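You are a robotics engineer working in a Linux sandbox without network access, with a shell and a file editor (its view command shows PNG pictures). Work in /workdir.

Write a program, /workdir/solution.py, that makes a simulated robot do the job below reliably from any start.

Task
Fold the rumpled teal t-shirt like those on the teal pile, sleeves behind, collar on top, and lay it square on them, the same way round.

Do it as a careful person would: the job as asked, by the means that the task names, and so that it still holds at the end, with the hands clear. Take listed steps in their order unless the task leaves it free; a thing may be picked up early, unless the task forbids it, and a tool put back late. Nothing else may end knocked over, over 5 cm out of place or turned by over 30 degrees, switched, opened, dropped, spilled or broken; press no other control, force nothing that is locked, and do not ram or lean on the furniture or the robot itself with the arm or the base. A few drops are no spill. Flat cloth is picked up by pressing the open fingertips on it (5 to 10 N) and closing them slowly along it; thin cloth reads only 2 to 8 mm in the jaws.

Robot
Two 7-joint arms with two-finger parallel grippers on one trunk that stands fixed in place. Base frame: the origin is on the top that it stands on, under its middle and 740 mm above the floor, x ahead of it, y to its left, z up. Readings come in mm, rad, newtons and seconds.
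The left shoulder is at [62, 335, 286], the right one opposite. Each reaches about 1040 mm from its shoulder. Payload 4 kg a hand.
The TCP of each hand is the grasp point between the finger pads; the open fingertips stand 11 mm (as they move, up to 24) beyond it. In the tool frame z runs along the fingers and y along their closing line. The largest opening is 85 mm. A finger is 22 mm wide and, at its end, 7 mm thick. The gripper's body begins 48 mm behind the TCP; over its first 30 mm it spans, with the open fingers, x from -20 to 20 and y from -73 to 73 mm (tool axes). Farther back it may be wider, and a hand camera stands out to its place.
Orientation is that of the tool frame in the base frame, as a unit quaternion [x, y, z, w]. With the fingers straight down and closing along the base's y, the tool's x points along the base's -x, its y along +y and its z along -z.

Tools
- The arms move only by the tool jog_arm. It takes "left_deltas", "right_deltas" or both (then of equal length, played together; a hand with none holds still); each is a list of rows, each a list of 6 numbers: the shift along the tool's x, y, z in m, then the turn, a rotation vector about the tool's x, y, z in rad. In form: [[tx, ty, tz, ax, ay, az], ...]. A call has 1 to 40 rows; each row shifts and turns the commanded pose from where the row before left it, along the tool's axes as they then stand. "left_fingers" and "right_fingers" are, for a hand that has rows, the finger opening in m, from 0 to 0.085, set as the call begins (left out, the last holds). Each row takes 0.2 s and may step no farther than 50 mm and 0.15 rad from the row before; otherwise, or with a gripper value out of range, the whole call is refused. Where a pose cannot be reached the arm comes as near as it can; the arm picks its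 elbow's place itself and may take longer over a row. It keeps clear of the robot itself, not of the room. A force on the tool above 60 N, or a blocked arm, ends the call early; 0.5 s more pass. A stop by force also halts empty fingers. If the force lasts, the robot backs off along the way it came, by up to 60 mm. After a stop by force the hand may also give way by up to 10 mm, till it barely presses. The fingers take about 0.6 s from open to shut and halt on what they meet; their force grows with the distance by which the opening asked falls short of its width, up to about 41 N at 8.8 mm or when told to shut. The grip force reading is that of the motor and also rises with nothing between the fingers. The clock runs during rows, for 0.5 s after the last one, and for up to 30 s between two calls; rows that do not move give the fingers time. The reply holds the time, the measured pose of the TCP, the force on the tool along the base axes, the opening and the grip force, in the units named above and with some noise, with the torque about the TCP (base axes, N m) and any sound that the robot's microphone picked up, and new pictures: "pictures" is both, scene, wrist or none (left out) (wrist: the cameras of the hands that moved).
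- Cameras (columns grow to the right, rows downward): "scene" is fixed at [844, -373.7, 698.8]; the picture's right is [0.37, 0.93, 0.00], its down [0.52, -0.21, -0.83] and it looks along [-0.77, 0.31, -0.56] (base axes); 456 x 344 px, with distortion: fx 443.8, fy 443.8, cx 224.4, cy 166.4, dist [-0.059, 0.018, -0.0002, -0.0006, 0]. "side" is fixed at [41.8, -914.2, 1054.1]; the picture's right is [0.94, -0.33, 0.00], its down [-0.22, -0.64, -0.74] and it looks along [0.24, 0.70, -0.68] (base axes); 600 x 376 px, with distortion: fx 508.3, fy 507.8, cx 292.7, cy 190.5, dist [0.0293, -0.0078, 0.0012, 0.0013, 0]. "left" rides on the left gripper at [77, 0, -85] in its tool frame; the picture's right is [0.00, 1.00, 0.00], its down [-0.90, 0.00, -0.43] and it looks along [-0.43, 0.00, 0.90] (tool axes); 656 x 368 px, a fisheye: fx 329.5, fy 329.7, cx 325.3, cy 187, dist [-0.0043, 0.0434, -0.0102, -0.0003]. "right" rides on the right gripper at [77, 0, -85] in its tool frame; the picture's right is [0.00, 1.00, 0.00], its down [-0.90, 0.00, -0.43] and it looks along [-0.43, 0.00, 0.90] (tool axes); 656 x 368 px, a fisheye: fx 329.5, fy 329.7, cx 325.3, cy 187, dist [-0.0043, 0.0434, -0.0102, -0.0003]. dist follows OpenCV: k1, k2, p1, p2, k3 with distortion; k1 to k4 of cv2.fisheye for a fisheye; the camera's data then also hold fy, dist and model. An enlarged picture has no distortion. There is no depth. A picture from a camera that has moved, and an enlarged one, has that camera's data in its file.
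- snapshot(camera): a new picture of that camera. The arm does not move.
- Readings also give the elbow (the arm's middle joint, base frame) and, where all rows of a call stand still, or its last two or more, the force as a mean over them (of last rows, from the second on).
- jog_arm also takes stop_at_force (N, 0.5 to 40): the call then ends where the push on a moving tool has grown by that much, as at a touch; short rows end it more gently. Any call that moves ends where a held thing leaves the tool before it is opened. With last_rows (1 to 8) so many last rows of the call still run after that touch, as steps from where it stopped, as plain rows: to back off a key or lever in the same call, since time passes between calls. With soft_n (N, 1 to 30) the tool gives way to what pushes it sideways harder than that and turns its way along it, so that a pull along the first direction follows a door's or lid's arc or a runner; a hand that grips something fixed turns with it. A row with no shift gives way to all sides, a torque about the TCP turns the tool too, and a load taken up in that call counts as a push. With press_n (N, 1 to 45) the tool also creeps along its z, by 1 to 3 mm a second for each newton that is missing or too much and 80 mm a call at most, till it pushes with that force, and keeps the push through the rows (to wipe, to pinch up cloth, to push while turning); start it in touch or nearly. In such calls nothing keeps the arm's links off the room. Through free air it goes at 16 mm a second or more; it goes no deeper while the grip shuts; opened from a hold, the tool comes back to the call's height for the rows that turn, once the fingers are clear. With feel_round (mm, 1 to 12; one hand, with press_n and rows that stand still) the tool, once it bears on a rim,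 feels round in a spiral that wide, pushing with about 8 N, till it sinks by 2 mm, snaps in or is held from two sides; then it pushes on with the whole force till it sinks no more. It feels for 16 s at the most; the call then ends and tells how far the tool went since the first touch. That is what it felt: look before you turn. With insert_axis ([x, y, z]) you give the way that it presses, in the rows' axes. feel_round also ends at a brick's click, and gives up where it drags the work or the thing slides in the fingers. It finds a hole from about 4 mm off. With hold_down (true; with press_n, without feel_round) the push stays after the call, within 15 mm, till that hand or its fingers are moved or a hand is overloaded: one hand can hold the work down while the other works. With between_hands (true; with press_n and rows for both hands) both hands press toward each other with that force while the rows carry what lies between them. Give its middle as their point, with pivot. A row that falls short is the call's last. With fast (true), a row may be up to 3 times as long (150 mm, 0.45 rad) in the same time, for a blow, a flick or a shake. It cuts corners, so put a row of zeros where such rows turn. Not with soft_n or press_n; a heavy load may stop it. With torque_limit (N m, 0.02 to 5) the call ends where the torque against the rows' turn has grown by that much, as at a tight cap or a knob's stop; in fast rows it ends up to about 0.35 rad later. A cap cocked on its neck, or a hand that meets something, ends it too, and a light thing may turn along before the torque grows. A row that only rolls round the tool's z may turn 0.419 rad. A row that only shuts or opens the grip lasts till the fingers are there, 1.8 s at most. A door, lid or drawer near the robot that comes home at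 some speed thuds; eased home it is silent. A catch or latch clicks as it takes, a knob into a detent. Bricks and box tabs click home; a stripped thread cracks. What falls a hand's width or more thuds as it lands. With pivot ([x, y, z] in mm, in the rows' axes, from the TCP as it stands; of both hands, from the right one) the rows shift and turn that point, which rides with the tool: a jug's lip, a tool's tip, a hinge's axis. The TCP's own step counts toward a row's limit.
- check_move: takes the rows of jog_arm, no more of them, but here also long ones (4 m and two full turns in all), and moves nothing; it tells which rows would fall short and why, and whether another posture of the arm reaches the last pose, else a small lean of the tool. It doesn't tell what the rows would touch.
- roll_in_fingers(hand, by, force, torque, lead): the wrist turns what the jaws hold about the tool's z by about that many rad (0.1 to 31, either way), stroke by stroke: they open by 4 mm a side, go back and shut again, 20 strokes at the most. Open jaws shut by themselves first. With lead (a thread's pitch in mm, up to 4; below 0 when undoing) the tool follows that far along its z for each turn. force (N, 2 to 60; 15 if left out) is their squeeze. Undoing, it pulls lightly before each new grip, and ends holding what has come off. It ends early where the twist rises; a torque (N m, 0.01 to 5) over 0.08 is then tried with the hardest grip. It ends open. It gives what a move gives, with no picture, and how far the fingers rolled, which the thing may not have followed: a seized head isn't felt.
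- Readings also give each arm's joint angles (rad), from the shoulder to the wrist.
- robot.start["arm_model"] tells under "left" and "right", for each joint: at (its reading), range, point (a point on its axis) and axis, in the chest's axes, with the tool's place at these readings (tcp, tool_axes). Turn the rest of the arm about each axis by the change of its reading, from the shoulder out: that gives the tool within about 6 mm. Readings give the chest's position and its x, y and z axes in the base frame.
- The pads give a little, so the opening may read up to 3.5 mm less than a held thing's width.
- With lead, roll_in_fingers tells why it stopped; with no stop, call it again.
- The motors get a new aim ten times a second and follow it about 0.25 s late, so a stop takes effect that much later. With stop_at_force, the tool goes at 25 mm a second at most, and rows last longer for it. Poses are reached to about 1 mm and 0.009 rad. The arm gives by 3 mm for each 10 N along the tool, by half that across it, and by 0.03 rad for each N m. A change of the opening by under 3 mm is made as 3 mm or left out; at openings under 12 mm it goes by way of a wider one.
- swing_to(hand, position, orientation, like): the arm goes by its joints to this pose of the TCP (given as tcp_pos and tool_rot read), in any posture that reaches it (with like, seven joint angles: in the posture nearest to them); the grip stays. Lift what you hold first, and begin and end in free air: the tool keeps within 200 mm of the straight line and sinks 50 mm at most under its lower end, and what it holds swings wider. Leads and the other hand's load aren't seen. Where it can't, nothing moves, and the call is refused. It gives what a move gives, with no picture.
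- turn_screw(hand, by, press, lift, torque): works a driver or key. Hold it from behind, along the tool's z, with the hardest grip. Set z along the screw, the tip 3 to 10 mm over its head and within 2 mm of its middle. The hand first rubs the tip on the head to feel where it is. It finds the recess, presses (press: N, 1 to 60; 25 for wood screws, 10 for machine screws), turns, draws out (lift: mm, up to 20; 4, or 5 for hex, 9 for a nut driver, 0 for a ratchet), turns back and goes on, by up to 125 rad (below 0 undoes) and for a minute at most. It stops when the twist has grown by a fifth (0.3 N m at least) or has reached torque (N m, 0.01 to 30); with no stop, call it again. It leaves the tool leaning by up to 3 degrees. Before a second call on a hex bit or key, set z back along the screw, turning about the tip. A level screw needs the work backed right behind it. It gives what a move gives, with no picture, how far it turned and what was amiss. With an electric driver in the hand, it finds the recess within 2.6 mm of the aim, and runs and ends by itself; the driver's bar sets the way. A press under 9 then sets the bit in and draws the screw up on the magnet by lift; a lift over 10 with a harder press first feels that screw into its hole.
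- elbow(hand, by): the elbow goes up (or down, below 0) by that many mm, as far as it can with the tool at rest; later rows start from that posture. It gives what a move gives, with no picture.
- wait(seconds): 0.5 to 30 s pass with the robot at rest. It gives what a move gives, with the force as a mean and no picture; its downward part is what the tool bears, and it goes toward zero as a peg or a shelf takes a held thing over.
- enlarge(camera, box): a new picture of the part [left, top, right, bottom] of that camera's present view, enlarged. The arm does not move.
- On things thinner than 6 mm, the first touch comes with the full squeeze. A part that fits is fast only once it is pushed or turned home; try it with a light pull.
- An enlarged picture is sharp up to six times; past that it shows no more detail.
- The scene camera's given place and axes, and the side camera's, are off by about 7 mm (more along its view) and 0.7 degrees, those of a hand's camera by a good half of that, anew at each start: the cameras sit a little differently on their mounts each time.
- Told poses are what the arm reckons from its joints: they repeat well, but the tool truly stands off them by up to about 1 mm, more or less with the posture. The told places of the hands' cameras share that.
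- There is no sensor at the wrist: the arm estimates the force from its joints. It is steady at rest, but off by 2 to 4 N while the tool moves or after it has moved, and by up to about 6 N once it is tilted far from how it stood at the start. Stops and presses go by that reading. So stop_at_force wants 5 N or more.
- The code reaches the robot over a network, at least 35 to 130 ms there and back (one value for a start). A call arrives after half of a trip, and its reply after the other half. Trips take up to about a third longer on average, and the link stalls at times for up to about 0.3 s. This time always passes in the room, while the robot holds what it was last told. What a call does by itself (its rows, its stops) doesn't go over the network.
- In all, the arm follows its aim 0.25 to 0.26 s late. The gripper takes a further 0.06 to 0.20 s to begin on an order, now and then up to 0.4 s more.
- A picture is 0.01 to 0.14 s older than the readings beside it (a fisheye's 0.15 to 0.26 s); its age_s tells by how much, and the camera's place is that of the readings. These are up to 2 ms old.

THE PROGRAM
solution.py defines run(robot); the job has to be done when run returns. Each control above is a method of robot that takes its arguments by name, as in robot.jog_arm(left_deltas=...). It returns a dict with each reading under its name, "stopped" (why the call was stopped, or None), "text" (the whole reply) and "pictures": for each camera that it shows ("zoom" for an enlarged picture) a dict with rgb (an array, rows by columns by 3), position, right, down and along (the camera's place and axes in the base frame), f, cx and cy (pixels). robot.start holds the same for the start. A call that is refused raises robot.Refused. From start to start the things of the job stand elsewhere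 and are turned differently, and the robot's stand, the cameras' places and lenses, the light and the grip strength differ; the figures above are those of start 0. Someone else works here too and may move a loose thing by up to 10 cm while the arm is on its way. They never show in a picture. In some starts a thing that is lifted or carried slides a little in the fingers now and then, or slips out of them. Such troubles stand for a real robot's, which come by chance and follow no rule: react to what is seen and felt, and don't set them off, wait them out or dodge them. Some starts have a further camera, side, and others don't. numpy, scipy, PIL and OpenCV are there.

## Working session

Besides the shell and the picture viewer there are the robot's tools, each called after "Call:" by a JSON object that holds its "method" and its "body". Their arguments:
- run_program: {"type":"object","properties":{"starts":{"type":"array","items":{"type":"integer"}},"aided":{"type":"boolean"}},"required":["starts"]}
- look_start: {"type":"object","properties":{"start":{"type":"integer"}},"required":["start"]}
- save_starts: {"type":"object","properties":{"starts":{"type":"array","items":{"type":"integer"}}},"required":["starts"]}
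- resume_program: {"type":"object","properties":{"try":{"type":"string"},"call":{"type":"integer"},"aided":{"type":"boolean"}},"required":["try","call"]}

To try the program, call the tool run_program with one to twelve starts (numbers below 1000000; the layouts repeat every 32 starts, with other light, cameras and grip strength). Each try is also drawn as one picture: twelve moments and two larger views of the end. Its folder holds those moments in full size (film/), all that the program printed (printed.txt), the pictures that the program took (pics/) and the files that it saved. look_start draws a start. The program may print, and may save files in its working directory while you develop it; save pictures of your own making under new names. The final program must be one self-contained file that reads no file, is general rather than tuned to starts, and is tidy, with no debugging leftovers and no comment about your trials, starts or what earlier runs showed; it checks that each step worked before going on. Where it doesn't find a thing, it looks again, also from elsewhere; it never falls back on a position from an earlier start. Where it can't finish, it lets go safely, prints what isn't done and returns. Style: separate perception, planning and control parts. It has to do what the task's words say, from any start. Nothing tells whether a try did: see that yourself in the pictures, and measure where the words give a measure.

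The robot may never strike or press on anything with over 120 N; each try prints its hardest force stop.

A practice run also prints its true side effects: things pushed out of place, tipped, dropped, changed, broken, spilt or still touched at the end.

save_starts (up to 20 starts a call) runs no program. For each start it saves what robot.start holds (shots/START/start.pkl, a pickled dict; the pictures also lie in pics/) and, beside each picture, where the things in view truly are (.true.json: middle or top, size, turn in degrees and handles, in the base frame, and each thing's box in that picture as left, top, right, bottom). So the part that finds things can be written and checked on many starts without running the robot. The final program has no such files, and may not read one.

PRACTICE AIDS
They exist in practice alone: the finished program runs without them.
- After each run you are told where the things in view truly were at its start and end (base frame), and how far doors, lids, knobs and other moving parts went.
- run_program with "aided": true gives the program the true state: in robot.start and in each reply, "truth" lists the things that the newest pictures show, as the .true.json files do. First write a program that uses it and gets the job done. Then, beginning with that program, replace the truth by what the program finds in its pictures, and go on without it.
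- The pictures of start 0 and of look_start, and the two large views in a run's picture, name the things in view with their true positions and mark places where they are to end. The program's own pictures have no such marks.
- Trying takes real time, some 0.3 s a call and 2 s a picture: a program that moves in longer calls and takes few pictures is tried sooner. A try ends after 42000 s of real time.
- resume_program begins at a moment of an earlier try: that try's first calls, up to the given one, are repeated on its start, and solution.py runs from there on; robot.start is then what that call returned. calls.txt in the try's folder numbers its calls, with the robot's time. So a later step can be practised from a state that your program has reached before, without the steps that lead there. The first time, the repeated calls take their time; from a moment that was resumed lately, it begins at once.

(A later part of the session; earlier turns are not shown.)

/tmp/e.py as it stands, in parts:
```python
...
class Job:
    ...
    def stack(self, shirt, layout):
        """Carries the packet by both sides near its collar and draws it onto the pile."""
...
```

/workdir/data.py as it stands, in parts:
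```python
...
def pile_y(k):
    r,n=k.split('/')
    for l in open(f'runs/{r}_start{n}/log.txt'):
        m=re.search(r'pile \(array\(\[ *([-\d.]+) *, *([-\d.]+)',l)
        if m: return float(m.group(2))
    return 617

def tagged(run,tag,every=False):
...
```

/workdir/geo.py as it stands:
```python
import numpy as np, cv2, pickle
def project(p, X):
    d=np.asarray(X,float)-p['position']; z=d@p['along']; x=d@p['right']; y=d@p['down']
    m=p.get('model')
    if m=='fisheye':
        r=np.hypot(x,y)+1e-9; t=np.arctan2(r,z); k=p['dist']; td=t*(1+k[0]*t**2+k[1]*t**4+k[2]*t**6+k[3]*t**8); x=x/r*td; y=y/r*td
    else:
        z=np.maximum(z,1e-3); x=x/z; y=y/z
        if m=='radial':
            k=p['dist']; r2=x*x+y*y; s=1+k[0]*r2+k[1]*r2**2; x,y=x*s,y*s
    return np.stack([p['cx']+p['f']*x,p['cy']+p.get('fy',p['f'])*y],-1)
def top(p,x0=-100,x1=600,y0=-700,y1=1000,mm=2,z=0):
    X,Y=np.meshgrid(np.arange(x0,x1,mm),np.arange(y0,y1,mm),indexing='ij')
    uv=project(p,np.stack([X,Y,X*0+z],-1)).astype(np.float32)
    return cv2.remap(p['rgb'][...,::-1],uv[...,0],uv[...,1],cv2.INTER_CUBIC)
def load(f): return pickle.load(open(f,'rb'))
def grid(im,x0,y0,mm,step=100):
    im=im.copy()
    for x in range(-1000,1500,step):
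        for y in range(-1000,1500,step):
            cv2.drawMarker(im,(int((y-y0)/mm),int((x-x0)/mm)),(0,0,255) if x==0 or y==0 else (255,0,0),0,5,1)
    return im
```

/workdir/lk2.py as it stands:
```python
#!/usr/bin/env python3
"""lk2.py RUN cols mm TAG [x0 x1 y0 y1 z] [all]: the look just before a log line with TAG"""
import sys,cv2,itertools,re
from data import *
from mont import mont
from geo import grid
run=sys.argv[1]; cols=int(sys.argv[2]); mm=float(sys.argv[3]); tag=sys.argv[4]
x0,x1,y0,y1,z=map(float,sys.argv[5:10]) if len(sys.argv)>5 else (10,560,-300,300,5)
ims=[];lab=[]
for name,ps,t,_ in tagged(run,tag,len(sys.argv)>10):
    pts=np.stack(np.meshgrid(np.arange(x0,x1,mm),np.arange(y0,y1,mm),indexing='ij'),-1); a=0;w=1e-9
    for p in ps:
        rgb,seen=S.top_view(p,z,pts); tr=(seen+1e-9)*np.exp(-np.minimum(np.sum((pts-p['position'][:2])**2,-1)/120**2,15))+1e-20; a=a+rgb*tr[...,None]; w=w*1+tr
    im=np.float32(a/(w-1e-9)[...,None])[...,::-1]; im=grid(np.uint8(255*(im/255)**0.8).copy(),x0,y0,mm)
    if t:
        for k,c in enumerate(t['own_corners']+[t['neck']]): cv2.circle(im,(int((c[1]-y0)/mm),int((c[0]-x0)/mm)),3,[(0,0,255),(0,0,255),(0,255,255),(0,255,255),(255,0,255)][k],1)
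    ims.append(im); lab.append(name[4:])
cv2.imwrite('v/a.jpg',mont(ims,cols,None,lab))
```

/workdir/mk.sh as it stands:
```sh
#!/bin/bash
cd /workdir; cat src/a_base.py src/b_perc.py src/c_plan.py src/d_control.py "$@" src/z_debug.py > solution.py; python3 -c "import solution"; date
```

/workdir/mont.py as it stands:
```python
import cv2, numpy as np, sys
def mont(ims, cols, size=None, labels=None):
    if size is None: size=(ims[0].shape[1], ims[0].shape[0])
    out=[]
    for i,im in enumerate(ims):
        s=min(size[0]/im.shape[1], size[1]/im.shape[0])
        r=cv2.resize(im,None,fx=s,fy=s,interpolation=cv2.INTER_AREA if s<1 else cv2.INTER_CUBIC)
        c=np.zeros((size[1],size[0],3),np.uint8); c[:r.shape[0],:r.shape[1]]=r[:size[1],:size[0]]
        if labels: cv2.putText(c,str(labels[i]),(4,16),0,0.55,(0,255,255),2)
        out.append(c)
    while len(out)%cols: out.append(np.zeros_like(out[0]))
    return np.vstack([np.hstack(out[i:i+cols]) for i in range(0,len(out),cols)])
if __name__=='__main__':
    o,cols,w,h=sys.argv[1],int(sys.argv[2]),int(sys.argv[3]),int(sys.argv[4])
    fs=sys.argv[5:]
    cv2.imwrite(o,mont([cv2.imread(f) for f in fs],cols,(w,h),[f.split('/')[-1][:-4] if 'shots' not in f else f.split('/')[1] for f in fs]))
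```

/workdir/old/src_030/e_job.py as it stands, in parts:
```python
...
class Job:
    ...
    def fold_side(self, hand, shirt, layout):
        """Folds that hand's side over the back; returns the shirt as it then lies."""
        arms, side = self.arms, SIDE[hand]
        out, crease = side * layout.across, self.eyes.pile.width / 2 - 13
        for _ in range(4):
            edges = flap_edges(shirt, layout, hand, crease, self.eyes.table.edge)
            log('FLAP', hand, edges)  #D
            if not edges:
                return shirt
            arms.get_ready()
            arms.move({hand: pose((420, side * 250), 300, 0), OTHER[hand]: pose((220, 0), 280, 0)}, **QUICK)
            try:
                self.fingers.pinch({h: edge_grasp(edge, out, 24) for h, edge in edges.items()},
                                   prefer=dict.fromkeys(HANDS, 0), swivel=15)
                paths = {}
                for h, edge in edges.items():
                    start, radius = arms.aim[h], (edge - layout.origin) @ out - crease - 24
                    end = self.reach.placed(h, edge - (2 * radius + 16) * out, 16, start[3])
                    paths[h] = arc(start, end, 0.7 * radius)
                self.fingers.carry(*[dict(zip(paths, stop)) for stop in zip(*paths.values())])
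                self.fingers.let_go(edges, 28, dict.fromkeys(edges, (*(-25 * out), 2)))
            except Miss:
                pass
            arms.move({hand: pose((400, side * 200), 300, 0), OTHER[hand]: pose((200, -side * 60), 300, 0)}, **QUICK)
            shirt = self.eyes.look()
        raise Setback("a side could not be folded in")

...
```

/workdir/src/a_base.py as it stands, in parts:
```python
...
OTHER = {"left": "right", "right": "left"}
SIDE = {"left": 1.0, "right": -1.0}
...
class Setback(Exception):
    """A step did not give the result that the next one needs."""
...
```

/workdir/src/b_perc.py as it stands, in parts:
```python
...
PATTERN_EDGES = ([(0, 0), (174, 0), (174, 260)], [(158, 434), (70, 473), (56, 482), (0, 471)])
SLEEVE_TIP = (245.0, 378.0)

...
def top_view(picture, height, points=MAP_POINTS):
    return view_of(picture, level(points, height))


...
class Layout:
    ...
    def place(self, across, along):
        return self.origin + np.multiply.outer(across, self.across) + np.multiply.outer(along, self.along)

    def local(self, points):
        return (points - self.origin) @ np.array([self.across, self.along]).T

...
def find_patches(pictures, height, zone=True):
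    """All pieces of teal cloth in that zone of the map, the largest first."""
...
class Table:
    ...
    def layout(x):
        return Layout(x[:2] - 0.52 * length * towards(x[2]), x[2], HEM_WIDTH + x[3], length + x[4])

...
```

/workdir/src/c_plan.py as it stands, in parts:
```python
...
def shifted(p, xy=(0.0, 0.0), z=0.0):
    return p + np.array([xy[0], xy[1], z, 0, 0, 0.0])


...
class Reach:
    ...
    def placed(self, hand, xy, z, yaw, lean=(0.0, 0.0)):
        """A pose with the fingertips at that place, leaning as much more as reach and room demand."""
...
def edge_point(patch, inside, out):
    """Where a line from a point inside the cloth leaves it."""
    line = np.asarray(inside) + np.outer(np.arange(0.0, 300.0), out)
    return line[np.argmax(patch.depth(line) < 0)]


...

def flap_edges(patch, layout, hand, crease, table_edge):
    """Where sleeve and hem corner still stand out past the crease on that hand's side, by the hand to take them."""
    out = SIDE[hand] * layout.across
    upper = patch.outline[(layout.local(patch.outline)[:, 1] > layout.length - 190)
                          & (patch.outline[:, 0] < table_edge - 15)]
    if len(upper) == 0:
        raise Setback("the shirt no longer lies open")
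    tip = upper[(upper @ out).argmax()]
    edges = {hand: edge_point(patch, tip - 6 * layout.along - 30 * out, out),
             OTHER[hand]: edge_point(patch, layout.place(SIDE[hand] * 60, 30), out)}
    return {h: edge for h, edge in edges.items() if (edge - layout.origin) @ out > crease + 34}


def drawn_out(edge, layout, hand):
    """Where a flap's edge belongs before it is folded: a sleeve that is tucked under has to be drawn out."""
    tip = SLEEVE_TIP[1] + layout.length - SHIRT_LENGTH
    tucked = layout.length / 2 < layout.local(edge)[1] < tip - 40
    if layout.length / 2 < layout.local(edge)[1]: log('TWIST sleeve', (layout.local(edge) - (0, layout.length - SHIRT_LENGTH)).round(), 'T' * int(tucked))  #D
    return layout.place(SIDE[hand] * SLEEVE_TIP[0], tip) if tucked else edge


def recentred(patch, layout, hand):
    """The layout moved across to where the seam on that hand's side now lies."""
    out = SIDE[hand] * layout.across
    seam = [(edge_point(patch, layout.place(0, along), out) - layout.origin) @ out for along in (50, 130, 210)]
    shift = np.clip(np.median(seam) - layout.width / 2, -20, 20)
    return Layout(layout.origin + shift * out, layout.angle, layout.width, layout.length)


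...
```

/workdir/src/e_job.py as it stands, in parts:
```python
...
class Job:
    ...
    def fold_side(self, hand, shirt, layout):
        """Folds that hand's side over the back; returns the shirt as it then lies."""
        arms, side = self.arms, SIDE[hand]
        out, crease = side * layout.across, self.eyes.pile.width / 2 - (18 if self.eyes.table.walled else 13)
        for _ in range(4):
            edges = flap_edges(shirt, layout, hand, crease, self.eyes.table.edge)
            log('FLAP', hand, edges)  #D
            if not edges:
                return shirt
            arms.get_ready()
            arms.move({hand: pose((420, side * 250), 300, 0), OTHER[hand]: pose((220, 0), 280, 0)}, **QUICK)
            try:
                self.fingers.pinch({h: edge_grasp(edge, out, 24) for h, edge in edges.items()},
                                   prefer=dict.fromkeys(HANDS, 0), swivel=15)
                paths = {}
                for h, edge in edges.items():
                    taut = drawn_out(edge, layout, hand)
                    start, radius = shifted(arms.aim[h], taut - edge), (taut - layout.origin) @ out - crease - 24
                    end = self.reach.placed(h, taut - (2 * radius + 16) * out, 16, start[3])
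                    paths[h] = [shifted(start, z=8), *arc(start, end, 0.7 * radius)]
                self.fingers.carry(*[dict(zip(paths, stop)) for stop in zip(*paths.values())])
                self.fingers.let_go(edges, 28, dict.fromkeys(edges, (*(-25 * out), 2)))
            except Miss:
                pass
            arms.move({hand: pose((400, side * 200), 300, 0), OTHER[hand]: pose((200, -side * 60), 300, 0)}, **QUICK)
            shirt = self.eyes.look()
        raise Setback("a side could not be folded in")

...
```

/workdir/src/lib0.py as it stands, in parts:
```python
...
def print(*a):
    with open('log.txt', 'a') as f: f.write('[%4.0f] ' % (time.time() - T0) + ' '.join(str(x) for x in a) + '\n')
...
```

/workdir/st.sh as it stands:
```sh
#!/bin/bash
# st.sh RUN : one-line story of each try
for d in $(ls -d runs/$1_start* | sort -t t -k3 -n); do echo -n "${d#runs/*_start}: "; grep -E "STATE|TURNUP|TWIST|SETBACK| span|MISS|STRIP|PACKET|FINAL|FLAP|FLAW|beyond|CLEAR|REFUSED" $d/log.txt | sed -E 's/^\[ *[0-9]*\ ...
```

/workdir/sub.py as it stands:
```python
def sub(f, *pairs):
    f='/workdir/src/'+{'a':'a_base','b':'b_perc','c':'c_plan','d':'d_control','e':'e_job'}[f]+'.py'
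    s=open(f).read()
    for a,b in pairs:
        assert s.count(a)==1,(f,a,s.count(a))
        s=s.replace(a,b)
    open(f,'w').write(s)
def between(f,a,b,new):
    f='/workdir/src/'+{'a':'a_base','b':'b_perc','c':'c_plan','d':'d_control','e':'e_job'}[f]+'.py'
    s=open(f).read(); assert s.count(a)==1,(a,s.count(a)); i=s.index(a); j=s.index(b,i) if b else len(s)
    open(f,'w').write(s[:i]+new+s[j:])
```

```bash
cd /workdir; ./st.sh 035 | sed -E 's/TWIST sleeve \[[^]]*\]//g; s/off \[[^]]*\]//g; s/height [0-9. ]*//g; s/  +/ /g'
```

```text
27: he dr s520 st h334,-4 LAID(a161 m1.1 x50 2.8° 344x481 p0) Fl T Fr X[its sides are not folded in straight] CLEAR <o [ 275. -720.] c [ 158. -719.] ang 179.4 w 210 len 233> 54.0 he dr s527 st s455 re dr s560 st s452 re dr MISS 1 dr s457 st h334,-4 X[the shirt could not be spread] CLEAR <o [ 275. -718.] c [ 158. -718.] ang -180.0 w 210 len 234> 52.0 he dr s548 st s570 re h334,1 LAID(a158 m1.1 x63 0.5° 339x478 p0) Fl T Fr STRIP(1.2° 180x484 .91) PACKET(1.6° 210x233 .85) PACKET(178.7° 216x233 .83) FINAL(176.9° 224x234 .85) beyond [6.5 2.4 5.8 1.1] creases 756.0 584.0 emblem [11.8 9.2] 
48: he dr s548 st h334,-0 LAID(a167 m1.2 x55 -0.7° 350x482 p0) Fl Fr STRIP(1.0° 189x474 .93) PACKET(0.0° 203x233 .92) FINAL(0.0° 206x230 .91) beyond [-6.9 2.1 2.1 -4.3] creases 308.0 228.0 emblem [-2.8 -8. ] X[forced] CLEAR <o [131. 513.] c [246. 513.] ang 0.0 w 208 len 230> 87.0 CLEAR <o [128. 515.] c [243. 517.] ang 0.8 w 210 len 230> 52.0 he dr s277 st s405 re dr s570 st MISS 1 st MISS 2 st s441 re dr s561 X[the shirt could not be spread] CLEAR <o [129. 517.] c [243. 517.] ang 0.0 w 208 len 228> 56.0 he dr s570 st X[the cloth lies out of reach] he dr s570 st s539 re h336,-2 LAID(a165 m1.2 x51 3.2° 352x482 p0) Fl Fr STRIP(2.6° 189x478 .92) PACKET(3.9°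 194x238 .92) FINAL(-0.5° 202x231 .92) beyond [-5. -0.3 -5. -0.7] creases 424.0 208.0 emblem [ 5. -2.6] 
49: he dr s534 st h340,-3 LAID(a164 m1.2 x58 -0.4° 352x482 p0) Fl Fr STRIP(0.2° 187x471 .93) PACKET(0.0° 194x243 .92) FINAL(0.8° 205x236 .92) beyond [-7. 0.4 1. 4.6] creases 728.0 160.0 emblem [ 0.7 -11.1] X[forced] CLEAR <o [125. 612.] c [243. 615.] ang 1.4 w 207 len 237> 84.0 CLEAR <o [127. 619.] c [241. 619.] ang 0.0 w 208 len 228> 55.0 he dr s551 st s455 re dr s543 st s460 re dr s570 st s503 re h342,3 X[the shirt could not be spread] CLEAR <o [126. 619.] c [241. 619.] ang 0.0 w 208 len 229> 54.0 he dr s570 st s551 re h334,0 LAID(a166 m1.0 x51 -4.1° 353x482 p0) Fl Fr STRIP(-3.7° 185x470 .94) PACKET(-5.8° 198x233 .89) FINAL(-4.0° 204x228 .88) beyond [-5. -1. 0.7 -1.7] creases 820.0 124.0 emblem [ 0.7 -1.5] 
51: he dr s547 st h334,-0 LAID(a161 m1.3 x61 -4.1° 347x479 p0) Fl Fr STRIP(-3.8° 195x459 .94) PACKET(-4.7° 205x237 .93) FINAL(5.4° 213x236 .92) beyond [3.6 0.1 3.6 7.3] creases 324.0 240.0 emblem [ 6.4 -5.3] X[forced] CLEAR <o [126. 606.] c [244. 617.] ang 5.2 w 213 len 235> 83.0 CLEAR <o [129. 617.] c [244. 618.] ang 0.5 w 210 len 230> 51.0 he dr s529 st s501 re dr s563 st s467 re dr s570 st s506 re X[the shirt could not be spread] CLEAR <o [132. 617.] c [245. 619.] ang 1.0 w 205 len 225> 63.0 MISS 1 CLEAR <o [129. 618.] c [244. 618.] ang -0.1 w 210 len 229> 53.0 he dr s517 st s465 re dr s570 st s488 re h335,2 LAID(a161 m1.0 x61 -0.5° 346x477 p0) Fl Fr STRIP(0.4° 190x459 .92) PACKET(-2.9° 205x230 .88) FINAL(1.9° 214x234 .87) beyond [-1. -1. 5. 5.7] creases 1072.0 252.0 emblem [ 1.7 -5.3] 
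52: he dr s532 st h338,-4 LAID(a151 m1.9 x49 0.0° 355x455 p0) Fl Fr STRIP(0.0° 186x430 .92) PACKET(3.1° 199x214 .91) FINAL(5.0° 222x225 .84) beyond [12.6 -3. 1.1 -2.6] creases 808.0 232.0 emblem [15.2 3.6] X[forced] CLEAR <o [ 86. 673.] c [195. 673.] ang 0.0 w 220 len 219> 85.0 CLEAR <o [ 77. 669.] c [193. 669.] ang -0.2 w 212 len 231> 47.0 he dr s519 st s460 re dr s542 st s352 re dr s517 st s456 re X[the shirt could not be spread] CLEAR <o [ 81. 668.] c [195. 668.] ang 0.0 w 206 len 228> 55.0 MISS 1 CLEAR <o [ 81. 660.] c [195. 664.] ang 1.9 w 208 len 228> 54.0 MISS 2 CLEAR <o [ 82. 653.] c [196. 660.] ang 3.2 w 209 len 227> 54.0 MISS 0 he dr s540 st s483 re dr s518 st s463 re dr s460 st s507 re h334,22 X[the shirt could not be spread] CLEAR <o [ 81. 646.] c [195. 656.] ang 5.1 w 209 len 228> 53.0 MISS 1 CLEAR <o [ 82. 633.] c [195. 647.] ang 7.1 w 209 len 226> 54.0 MISS 2 CLEAR <o [ 83. 622.] c [195. 642.] ang 10.0 w 208 len 227> 55.0 MISS 0 he dr s498 st h334,-1 LAID(a148 m1.3 x48 0.8° 346x427 p0) Fl Fr STRIP(0.0° 196x428 .92) PACKET(0.0° 198x232 .87) FINAL(17.3° 215x236 .88) beyond [3. 2.1 3.4 8.3] creases 1304.0 216.0 emblem [ 8.8 -13.2] 
53: he dr s539 st h334,0 LAID(a169 m1.2 x59 1.7° 355x482 p0) Fl Fr STRIP(2.2° 183x470 .92) PACKET(-2.1° 215x236 .91) FINAL(1.3° 224x226 .91) beyond [ 5. -2.9 9. -1. ] creases 688.0 296.0 emblem [ 5.5 -9.8] X[forced] CLEAR <o [132. 714.] c [245. 717.] ang 1.5 w 224 len 226> 86.0 CLEAR <o [129. 720.] c [244. 720.] ang -0.1 w 210 len 230> 55.0 he dr s534 st s468 re h334,83 LAID(a119 m10.7 x119 0.6° 308x482 p0) s383 st h334,-3 LAID(a150 m1.0 x74 -0.4° 348x473 p0) Fl Fr STRIP(0.0° 198x450 .93) PACKET(1.7° 206x242 .91) FINAL(0.0° 216x241 .90) beyond [ 1. -0.1 2.9 10.1] creases 1184.0 348.0 emblem [ -0.3 -11. ] 
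54: he dr s543 st h334,0 LAID(a167 m1.2 x51 2.0° 351x479 p0) Fl Fr STRIP(2.9° 195x479 .91) PACKET(2.1° 203x236 .95) FINAL(0.0° 208x229 .92) beyond [-1. -0.9 -3. -1.8] creases 228.0 268.0 emblem [ 3.1 -1.6] X[forced] CLEAR <o [130. 519.] c [245. 519.] ang 0.0 w 208 len 229> 87.0 CLEAR <o [129. 519.] c [244. 519.] ang 0.0 w 208 len 229> 55.0 he dr s456 st s496 re dr s522 st s441 re dr s570 st s518 re h337,-3 X[the shirt could not be spread] CLEAR <o [128. 517.] c [243. 519.] ang 0.7 w 210 len 230> 54.0 he dr s570 st s454 re dr s480 st s570 re dr s570 st s478 re X[the shirt could not be spread] CLEAR <o [129. 518.] c [244. 518.] ang 0.0 w 210 len 230> 54.0 he dr s521 st s481 re h334,64 LAID(a119 m3.5 x63 -0.3° 329x422 p0) Fl T STRIP(4.9° 191x434 .80) PACKET(-88.1° 243x207 .86) X[it is not folded to the size of those on the pile] 
59: he dr s540 st s540 re h334,-2 LAID(a167 m1.0 x57 2.8° 348x482 p0) Fl T Fr X[its sides are not folded in straight] CLEAR <o [ 276. -721.] c [ 160. -718.] ang 178.8 w 210 len 233> 52.0 he dr s560 st X[the cloth lies out of reach] he dr s517 st s438 re dr MISS 1 dr MISS 2 dr s516 X[the shirt could not be spread] CLEAR <o [ 276. -721.] c [ 161. -718.] ang 178.4 w 210 len 231> 55.0 he dr s570 st s434 re dr s570 st s411 re h334,92 LAID(a121 m9.1 x64 1.4° 335x422 p1596) s488 st s489 re X[the shirt could not be spread] CLEAR <o [ 277. -722.] c [ 161. -718.] ang 177.8 w 212 len 231> 55.0 he dr s533 st s475 re dr s496 st s510 re h357,11 LAID(a135 m9.2 x100 -9.0° 388x422 p6612) s570 st s570 re h334,0 X[the shirt could not be spread] 
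91: he dr s545 st s492 re h334,-5 LAID(a163 m1.1 x48 1.3° 338x481 p0) Fl T Fr STRIP(0.0° 172x487 .86) PACKET(0.0° 204x260 .82) X[it is not folded to the size of those on the pile] CLEAR <o [ 278. -722.] c [ 162. -718.] ang 178.0 w 215 len 232> 51.0 he dr s477 st s437 re dr s570 st h364,15 LAID(a130 m9.9 x63 5.0° 347x422 p2368) s543 st h334,-3 tu h334,90 LAID(a167 m1.4 x51 -2.9° 348x478 p6736) s448 X[the shirt could not be spread] CLEAR <o [ 277. -721.] c [ 161. -718.] ang 178.1 w 212 len 232> 54.0 he dr s431 st s449 re h334,-1 LAID(a162 m1.3 x50 -0.9° 340x478 p6856) s517 st h336,-2 tu h338,90 LAID(a167 m1.1 x61 1.5° 346x478 p0) Fl Fr STRIP(4.9° 181x488 .90) PACKET(-1.6° 221x234 .86) PACKET(176.9° 220x246 .86) X[its front is not on top as on the pile] CLEAR <o [ 276. -721.] c [ 161. -718.] ang 178.2 w 213 len 231> 52.0 he dr s545 st MISS 1 st s509 re dr s562 st X[the cloth lies out of reach] he dr s570 st s562 X[the shirt could not be spread] 
123: he dr s511 st s505 re h334,-5 LAID(a170 m1.3 x44 -0.1° 343x481 p0) Fl Fr T X[its sides are not folded in straight] CLEAR <o [ 277. -718.] c [ 159. -718.] ang 180.0 w 209 len 236> 53.0 he dr s570 st s522 re h334,1 LAID(a173 m1.1 x64 -2.6° 342x480 p0) Fl Fr STRIP(-3.5° 186x495 .92) PACKET(-4.4° 206x239 .86) PACKET(167.9° 204x245 .87) X[its front is not on top as on the pile] CLEAR <o [ 277. -717.] c [ 159. -717.] ang -180.0 w 212 len 236> 52.0 he dr s547 st s424 re dr s554 st s476 re dr s570 st s497 re h334,2 X[the shirt could not be spread] CLEAR <o [ 277. -717.] c [ 159. -717.] ang -180.0 w 208 len 236> 55.0 he dr s570 st s520 re h334,0 LAID(a161 m1.6 x42 -1.3° 339x479 p0) Fl Fr T STRIP(-0.9° 184x495 .88) PACKET(0.0° 206x246 .87) PACKET(-171.0° 209x246 .86) MISS 1 MISS 2 MISS 0 X[the cloth could not be pinched] 
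155: he dr s528 st h334,-4 LAID(a177 m0.8 x45 0.5° 351x482 p0) Fl Fr T X[its sides are not folded in straight] CLEAR <o [ 276. -720.] c [ 160. -717.] ang 178.8 w 211 len 231> 56.0 he X[the cloth lies out of reach] he dr s549 st X[the cloth lies out of reach] he dr s549 st X[the cloth lies out of reach] he dr s553 st s461 X[the shirt could not be spread] CLEAR <o [ 276. -720.] c [ 159. -717.] ang 178.6 w 212 len 233> 55.0 he dr s570 st s534 re h334,-1 LAID(a176 m0.9 x50 1.2° 346x480 p0) Fl Fr STRIP(1.6° 185x495 .91) PACKET(2.7° 192x239 .89) PACKET(-180.0° 192x235 .90) FINAL(178.5° 200x228 .90) beyond [-7.4 -5.3 -6.4 0.3] creases 776.0 636.0 emblem [2.3 9.3] 
219: he dr s559 st s500 re h334,-3 LAID(a165 m1.2 x56 0.7° 339x479 p0) Fl T Fr STRIP(2.1° 173x491 .89) PACKET(3.6° 202x247 .84) X[its front is not on top as on the pile] CLEAR <o [ 276. -720.] c [ 160. -717.] ang 178.7 w 211 len 231> 55.0 he dr s356 st s367 re h334,90 LAID(a137 m8.2 x70 11.5° 365x422 p3504) s513 st s444 re dr s502 st s499 re X[the shirt could not be spread] CLEAR <o [ 276. -720.] c [ 161. -717.] ang 178.4 w 212 len 231> 54.0 he dr s524 st s421 re h334,86 LAID(a107 m14.0 x115 5.7° 308x422 p3108) s496 st s446 re h334,0 tu h334,91 MISS 1 tu h334,93 LAID(a164 m1.3 x45 0.4° 343x478 p0) Fl Fr STRIP(0.6° 179x491 .91) PACKET(0.0° 184x232 .89) PACKET(-177.9° 186x236 .89) FINAL(-177.4° 196x225 .90) beyond [-11.3 -2.8 -0.9 4.9] creases 2308.0 524.0 emblem [-5.3 2.9] X[it does not lie smooth] CLEAR <o [ 280. -706.] c [ 169. -713.] ang -176.5 w 196 len 223> 89.0 CLEAR <o [ 278. -710.] c [ 163. -712.] ang -178.9 w 211 len 231> 55.0 he dr s531 st s450 re dr s549 st h348,-15 LAID(a110 m11.5 x62 -4.1° 334x422 p0) s553 st h334,5 LAID(a158 m1.7 x44 -6.1° 338x474 p6300) s485 st h334,-3 X[the shirt could not be spread] 
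```

```bash
cd /workdir && ./lk2.py 035_start54 7 4.2 'STATE' 20 560 -400 400 5 all
```

```text
(no output)
```

View /workdir/v/a.jpg

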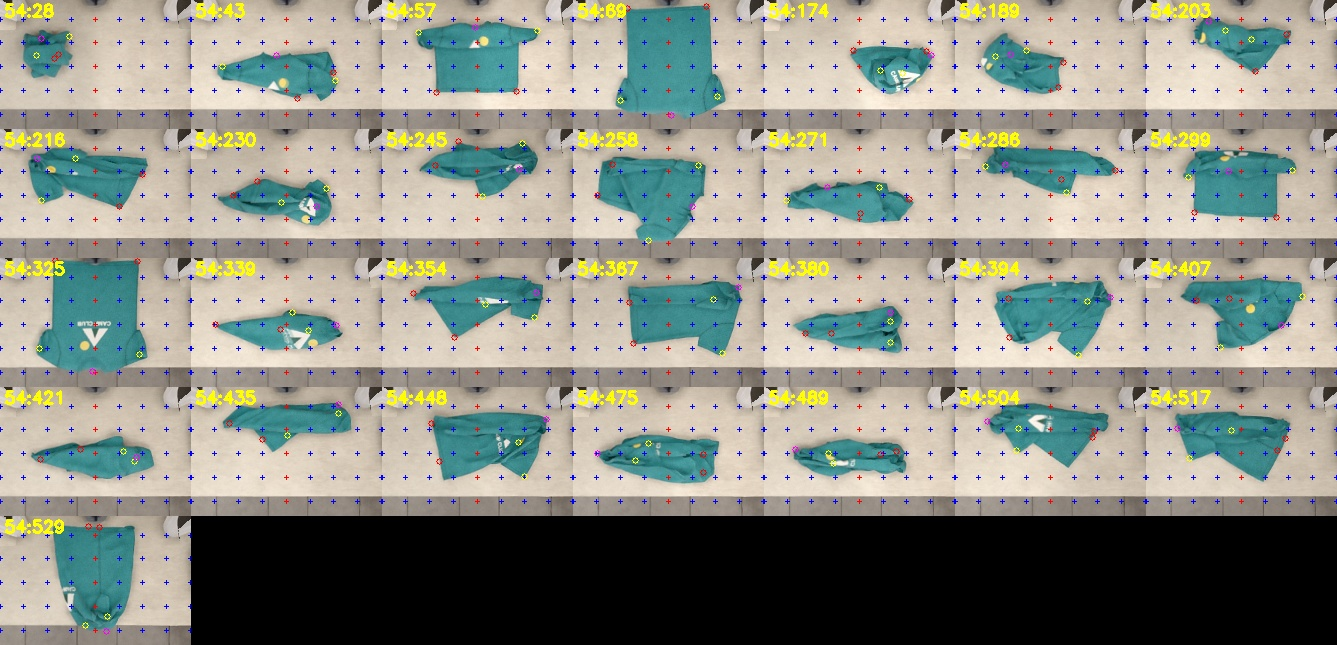

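```bash
cd /workdir && cat data.py && cat > lk3.py <<'E'
#!/usr/bin/env python3
"""lk3.py RUNS cols mm TAG maxper x0 x1 y0 y1 [skip]"""
import sys,cv2,collections
from data import *
from mont import mont
from geo import grid
def draw(ps,t,x0,x1,y0,y1,mm,z=5):
    pts=np.stack(np.meshgrid(np.arange(x0,x1,mm),np.arange(y0,y1,mm),indexing='ij'),-1); a=0;w=0
    for p in ps:
        rgb,seen=S.top_view(p,z,pts); tr=(seen+1e-9)*np.exp(-np.minimum(np.sum((pts-p['position'][:2])**2,-1)/120**2,15))+1e-20; a=a+rgb*tr[...,None]; w=w+tr
    im=np.float32(a/w[...,None])[...,::-1]; im=grid(np.uint8(255*(im/255)**0.8).copy(),x0,y0,mm)
    if t:
        for k,c in enumerate(t['own_corners']+[t['neck']]): cv2.circle(im,(int((c[1]-y0)/mm),int((c[0]-x0)/mm)),3,[(0,0,255),(0,0,255),(0,255,255),(0,255,255),(255,0,255)][k],1)
    return im
if __name__=='__main__':
    run,cols,mm,tag,mx=sys.argv[1:6]; box=list(map(float,sys.argv[6:10])); skip=int(sys.argv[10]) if len(sys.argv)>10 else 0
    ims=[];lab=[];n=collections.Counter()
    for name,ps,t,_ in tagged(run,tag,True):
        k=name.split(':')[0]; n[k]+=1
        if skip<n[k]<=int(mx)+skip: ims.append(draw(ps,t,*box,float(mm))); lab.append(name[4:])
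    cv2.imwrite('v/a.jpg',mont(ims,int(cols),None,lab))
E
chmod +x lk3.py; ./lk3.py 035_start27,035_start59,035_start91,035_start123,035_start155,035_start219 6 2.6 'STATE la|FLAP right|STRIP|SETBACK its' 3 20 600 -280 280
```

```text
"""looks(run) -> list of (label, pictures(list, remounted), truth)"""
import glob,pickle,re,ast,numpy as np,solution as S
def mounts(d):
    for l in open(d+'/log.txt'):
        if 'mount {' in l:
            m=ast.literal_eval(l[l.index('{'):]); return {h:np.array(v)/[1,1,1,1000,1000,1000] for h,v in m.items()}
    return {h:np.zeros(6) for h in S.HANDS}
def looks(run,first=15):
    out=[]
    for d in sorted([d for r in run.split(',') for d in glob.glob(f'runs/{r}' if 'start' in r else f'runs/{r}*')],key=lambda s:(s[:8],len(s),s)):
        M=mounts(d); last=-5
        for f in sorted(glob.glob(d+'/c*.pkl')):
            n=int(f[-7:-4])
            if n<first: continue
            D=pickle.load(open(f,'rb'))
            ps=[S.remounted(p,M[c]) for c,p in D['pictures'].items() if c in M]
            if not ps: continue
            t=next((t for t in D['truth'] or [] if t['name']=='teal t-shirt'),None)
            if n==last+1: out[-1][1].extend(ps); out[-1][2]=out[-1][2] or t
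            else: out.append([d[5:8]+'/'+d.split('start')[-1]+':%d'%n,ps,t,D['truth']])
            last=n
    return out

def pile_y(k):
    r,n=k.split('/')
    for l in open(f'runs/{r}_start{n}/log.txt'):
        m=re.search(r'pile \(array\(\[ *([-\d.]+) *, *([-\d.]+)',l)
        if m: return float(m.group(2))
    return 617

def tagged(run,tag,every=False):
    import itertools
    out=[]
    for k,G in itertools.groupby(looks(run,0),lambda l:l[0].split(':')[0]):
        L=list(G); r,s=k.split('/'); n=0; seen=set()
        for l in open(f'runs/{r}_start{s}/log.txt'):
            m=re.search(r'#(\d+) ',l)
            if m: n=int(m.group(1))
            if re.search(tag,l):
                c=[x for x in L if int(x[0].split(':')[1])<=n+1]
                if c and c[-1][0] not in seen: out.append(c[-1]); seen.add(c[-1][0])
                if not every: break
    return out

def pile_xy(k):
    r,n=k.split('/')
    for l in open(f'runs/{r}_start{n}/log.txt'):
        m=re.search(r'pile \(array\(\[ *([-\d.]+) *, *([-\d.]+)',l)
        if m: return float(m.group(1)),float(m.group(2))
```

View /workdir/v/a.jpg

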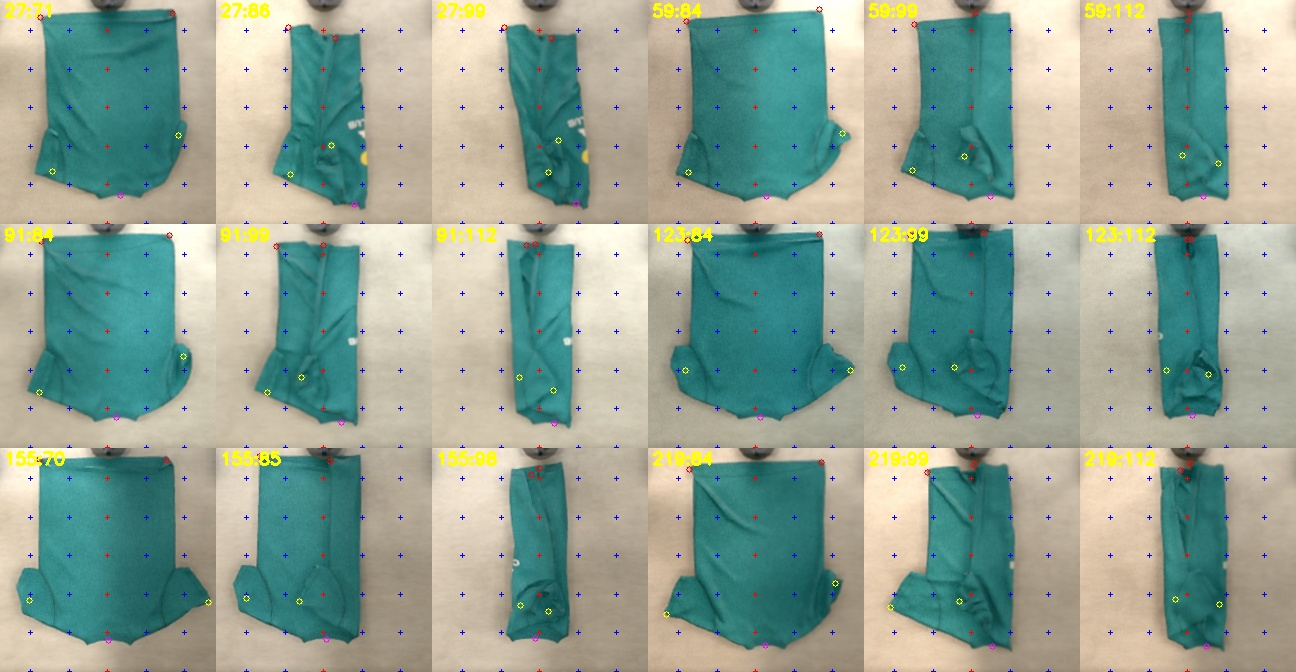

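```bash
cd /workdir && python3 - <<'E'
from sub import *
between('c','def flap_edges','def recentred','''def flap_edges(patch, layout, hand, crease, table_edge):
    """Where sleeve and hem corner still stand out past the crease on that hand's side, by the hand to take them."""
    out, below_collar = SIDE[hand] * layout.across, layout.length - layout.local(patch.outline)[:, 1]
    upper = (below_collar < 190) & (patch.outline[:, 0] < table_edge - 15)
    if not upper.any():
        raise Setback("the shirt no longer lies open")
    standing_out = patch.outline @ out - 2 * np.maximum(below_collar - SLEEVE_BELOW_COLLAR, 0)
    tip = patch.outline[upper][standing_out[upper].argmax()]
    edges = {hand: edge_point(patch, tip - 6 * layout.along - 30 * out, out),
             OTHER[hand]: edge_point(patch, layout.place(SIDE[hand] * 60, 30), out)}
    return {h: edge for h, edge in edges.items() if (edge - layout.origin) @ out > crease + 34}


''')
sub('b',("SLEEVE_TIP = (245.0, 378.0)","SLEEVE_BELOW_COLLAR = 120.0"))
sub('e',("""                    taut = drawn_out(edge, layout, hand)
                    start, radius = shifted(arms.aim[h], taut - edge), (taut - layout.origin) @ out - crease - 24
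                    end = self.reach.placed(h, taut - (2 * radius + 16) * out, 16, start[3])
""","""                    start, radius = arms.aim[h], (edge - layout.origin) @ out - crease - 24
                    end = self.reach.placed(h, edge - (2 * radius + 16) * out, 16, start[3])
"""))
E
diff <(sed -n '/def fold_side/,/def fold_over/p' old/src_028/e_job.py) <(sed -n '/def fold_side/,/def fold_over/p' src/e_job.py)
./lk3.py 035_start49,035_start51,035_start52,035_start48,035_start123 8 4.0 'STATE (st|re)' 14 20 520 -330 330 1
```

```text
4c4
<         out, crease = side * layout.across, self.eyes.pile.width / 2 - 13
---
>         out, crease = side * layout.across, self.eyes.pile.width / 2 - (18 if self.eyes.table.walled else 13)
6c6
<             edges = flap_edges(shirt, layout, hand, crease, self.eyes.edge)
---
>             edges = flap_edges(shirt, layout, hand, crease, self.eyes.table.edge)
19c19
<                     paths[h] = arc(start, end, 0.7 * radius)
---
>                     paths[h] = [shifted(start, z=8), *arc(start, end, 0.7 * radius)]
```

View /workdir/v/a.jpg

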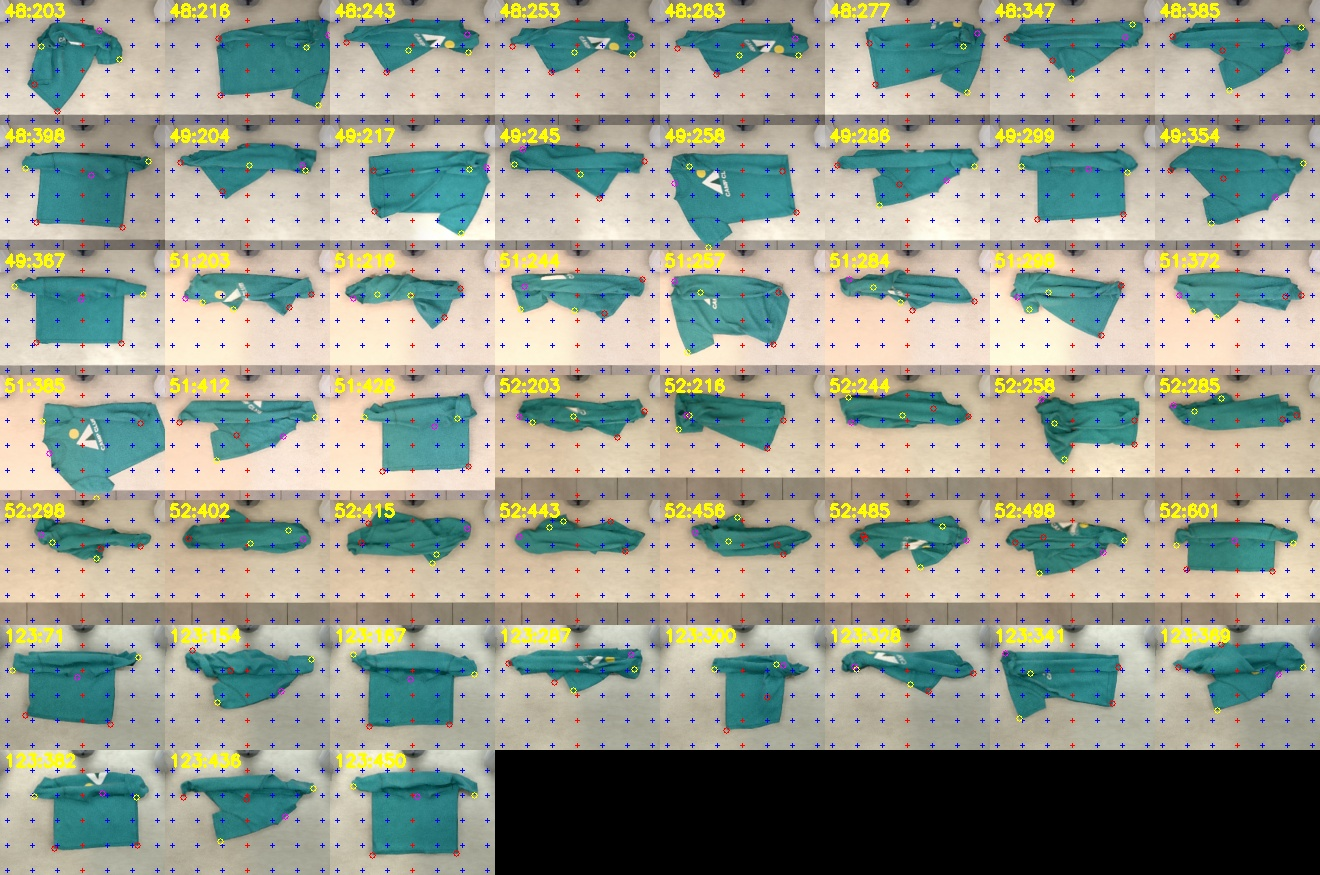

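```bash
cd /workdir && ./mk.sh src/e_job.py && cat > t15.py <<'E'
from data import *
import pickle,os
if not os.path.exists('/tmp/st.pkl'):
    D=[]
    for st in ('heap','stretched','restretched'):
        for name,ps,t,_ in tagged('035','STATE '+st+' .*hem None',True):
            if not t: continue
            y=pile_y(name.split(':')[0]); a=np.sign(y)*S.MAP_Y
            p=S.find_patches(ps,4,(a>-660)&(a<abs(y)-130))[0]
            D.append((name,st,p,t))
    pickle.dump(D,open('/tmp/st.pkl','wb'))
D=pickle.load(open('/tmp/st.pkl','rb'))
def kind(e,t):
    c=np.array(t['own_corners']+[t['neck']])[:,:2]; d=np.linalg.norm(c-e,axis=1)
    return 'HHSSN'[d.argmin()] if d.min()<45 else '-'
def so(p,e): return np.linalg.norm(e-p.centre)-(np.linalg.norm(p.points-e,axis=1)<50).sum()*4/25
def thin(p,e): return -(np.linalg.norm(p.points-e,axis=1)<50).sum()*4/25
rules={'old':so,'x':lambda p,e:e[0],'x+thin':lambda p,e:e[0]+thin(p,e),'so+x':lambda p,e:so(p,e)+e[0],'thin':thin}
for st in ('heap','stretched','restretched'):
    for r,f in rules.items():
        print('%-12s%-8s'%(st,r),''.join(kind(max(p.outline[::2],key=lambda e:f(p,e)),t) for n,s,p,t in D if s==st))
E
python3 t15.py
```

```text
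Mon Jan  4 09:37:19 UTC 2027
heap        old      SN-S-HHSHSSNNSNHSSNS-HNS-NH-SN--HS--HS--HHSS--N
heap        x        -NS--SS-----H---H---------HS--H-H--------S-----
heap        x+thin   -N---SS--S-HH---H-----H---HS--H-H---------H----
heap        so+x     -N---HS-HS-HH--HH-H--SN--NSS--H-H-------HHH--HN
heap        thin     SN-S-HHSHHSHHS-HSSNS-HNS--H-SN--HS--HS--HHSS--N
stretched   old      --HHHHHHHH-HHN-HHHHHNH--NH-HH-H-SNHHHHH-HHHSHHHSSSH-HHHH-SSHNHSHH
stretched   x        H-SHHHHSSHHSSHHHSSH----SHHSSHS--S-HHSSS-S-S-HHHS--SHSS-SSSSSS-HSH
stretched   x+thin   H-SHHHHSSHHSSHHHSSHNHH-SHHSSHS--S-HHSSS-SSSHHHHSSSSHSS--SSSSSSHSH
stretched   so+x     H-SHHHHSSHHSSNSHHSHHHH--NH-HHSH-SNHSHSH-SSSHHSHSSSH-SSHH-SSS--HSH
stretched   thin     H-HH---HHHHHHS-HHHHHNN--N--HH-H-S-HH-HH-HH-HHHHSSSHHHHHH-SS-NS--S
restretched old      ---H-HNNNH-N-N--S--N---H-N--H--
restretched x        S-SSSS-SH-HSSS-HSSS--SSS-SHS-S-
restretched x+thin   S-SSSS-SH-HSSSHHSSS--SSS-SHS-S-
restretched so+x     S-SHSS-SH-HS---HSSS--SSS-SHS---
restretched thin     ---H-HNSHHHS-S--S-----SH-N-----
```

```bash
cd /workdir && ./lk3.py 035 8 4.0 'STATE heap' 14 20 520 -330 330 1; grep -B3 'out of reach' runs/035_start{155,59,91,48}/log.txt | grep -E 'pinch|NOTE' | cut -c1-220
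```

```text
runs/035_start155/log.txt-[1580] pinch {'right': array([ 78. ,  40.2,  22.7, -35. , -34.4,  24.1])}
runs/035_start155/log.txt:[1583]       NOTE right hand out of reach, approached as far as the arm can: row 2 (row 2: the arm would meet the robot's body; short by 16.0 mm and 0.0 rad)
runs/035_start155/log.txt-[2230] pinch {'left': array([  95.9,  238.8,   22.9, -146.8,   40.2,   26.3]), 'right': array([298.1, -86.9,  23.1,  79.6,   0. ,   0. ])}
runs/035_start155/log.txt:[2232]       NOTE left hand out of reach, approached as far as the arm can: row 9 (row 9: the arm would meet the robot's body; short by 15.0 mm and 0.105 rad)
runs/035_start155/log.txt-[2756] pinch {'left': array([  80. ,  238.9,   23.9, -140.4,   32.3,   26.8]), 'right': array([242.2,  17.5,  23.1,  76. ,   0. ,   0. ])}
runs/035_start155/log.txt:[2759]       NOTE left hand out of reach, approached as far as the arm can: row 9 (row 9: the arm would meet the robot's body; short by 45.0 mm and 0.279 rad)
runs/035_start155/log.txt-[3158] pinch {'left': array([133.7, 260.5,  23.9,  23.4, -38.5, -16.7]), 'right': array([316.3,  17.8,  23.1,  72.5,   0. ,   0. ])}
runs/035_start155/log.txt:[3160]       NOTE left hand out of reach, approached as far as the arm can: row 5 (row 5: the arm would meet the robot's body; short by 11.0 mm and 0.017 rad)
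runs/035_start59/log.txt-[2108] pinch {'left': array([298.1,  96.8,  23.1, -78.3,   0. ,  -0. ]), 'right': array([ 113.8, -244. ,   22.9,  137.4,   35.3,  -32.5])}
runs/035_start59/log.txt:[2111]       NOTE right hand out of reach, approached as far as the arm can: row 9 (row 9: the arm would meet the robot's body; short by 32.0 mm and 0.209 rad)
runs/035_start59/log.txt-[5593] pinch {'left': array([308.4,  66.3,  23.1,  67.8,   0. ,   0. ]), 'right': array([ 147.7, -256.9,   23.9,  -35.1,  -34.3,   24.2])}
runs/035_start59/log.txt:[5595]       NOTE right hand out of reach, approached as far as the arm can: row 5 (row 5: the arm would meet the robot's body; short by 3.0 mm and 0.0 rad)
runs/035_start59/log.txt-[7388] pinch {'left': array([116. , 234.9,  22.9,  27.9, -42.4, -22.5]), 'right': array([292. , -89.5,  23.1,  85.1,   0. ,   0. ])}
runs/035_start59/log.txt:[7390]       NOTE left hand out of reach, approached as far as the arm can: row 6 (row 6: the arm would meet the robot's body; short by 17.0 mm and 0.052 rad)
runs/035_start59/log.txt-[8139] pinch {'left': array([138.4, 268.8,  22.9,  40.7, -36.4, -31.3]), 'right': array([366.5, -61.6,  23.1,  66.5,   0. ,   0. ])}
runs/035_start59/log.txt:[8141]       NOTE left hand out of reach, approached as far as the arm can: row 5 (row 5: the arm would meet the robot's body; short by 20.0 mm and 0.052 rad)
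runs/035_start91/log.txt-[3807] pinch {'left': array([ 96.1, 232. ,  22.9,   9.6, -47.3,  -8. ]), 'right': array([ 117.3, -185.7,   25. ,    2.1,  -30. ,   -1.1])}
runs/035_start91/log.txt:[3809]       NOTE left hand out of reach, approached as far as the arm can: row 5 (row 5: the arm would meet the robot's body; short by 13.0 mm and 0.035 rad)
runs/035_start91/log.txt-[8953] pinch {'left': array([266.3, 120. ,  23.1, -71. ,   0. ,  -0. ]), 'right': array([  74.7, -240.7,   23.9,  136.8,   30.6,  -28.7])}
runs/035_start91/log.txt:[8955]       NOTE right hand out of reach, approached as far as the arm can: row 9 (row 9: the arm would meet the robot's body; short by 41.0 mm and 0.244 rad)
runs/035_start48/log.txt-[5939] pinch {'left': array([128. , 276.1,  22.9,  24.9, -43.5, -20.2]), 'right': array([324.1,  -6.7,  23.1,  77.3,   0. ,   0. ])}
runs/035_start48/log.txt:[5941]       NOTE left hand out of reach, approached as far as the arm can: row 5 (row 5: the arm would meet the robot's body; short by 26.0 mm and 0.07 rad)
```

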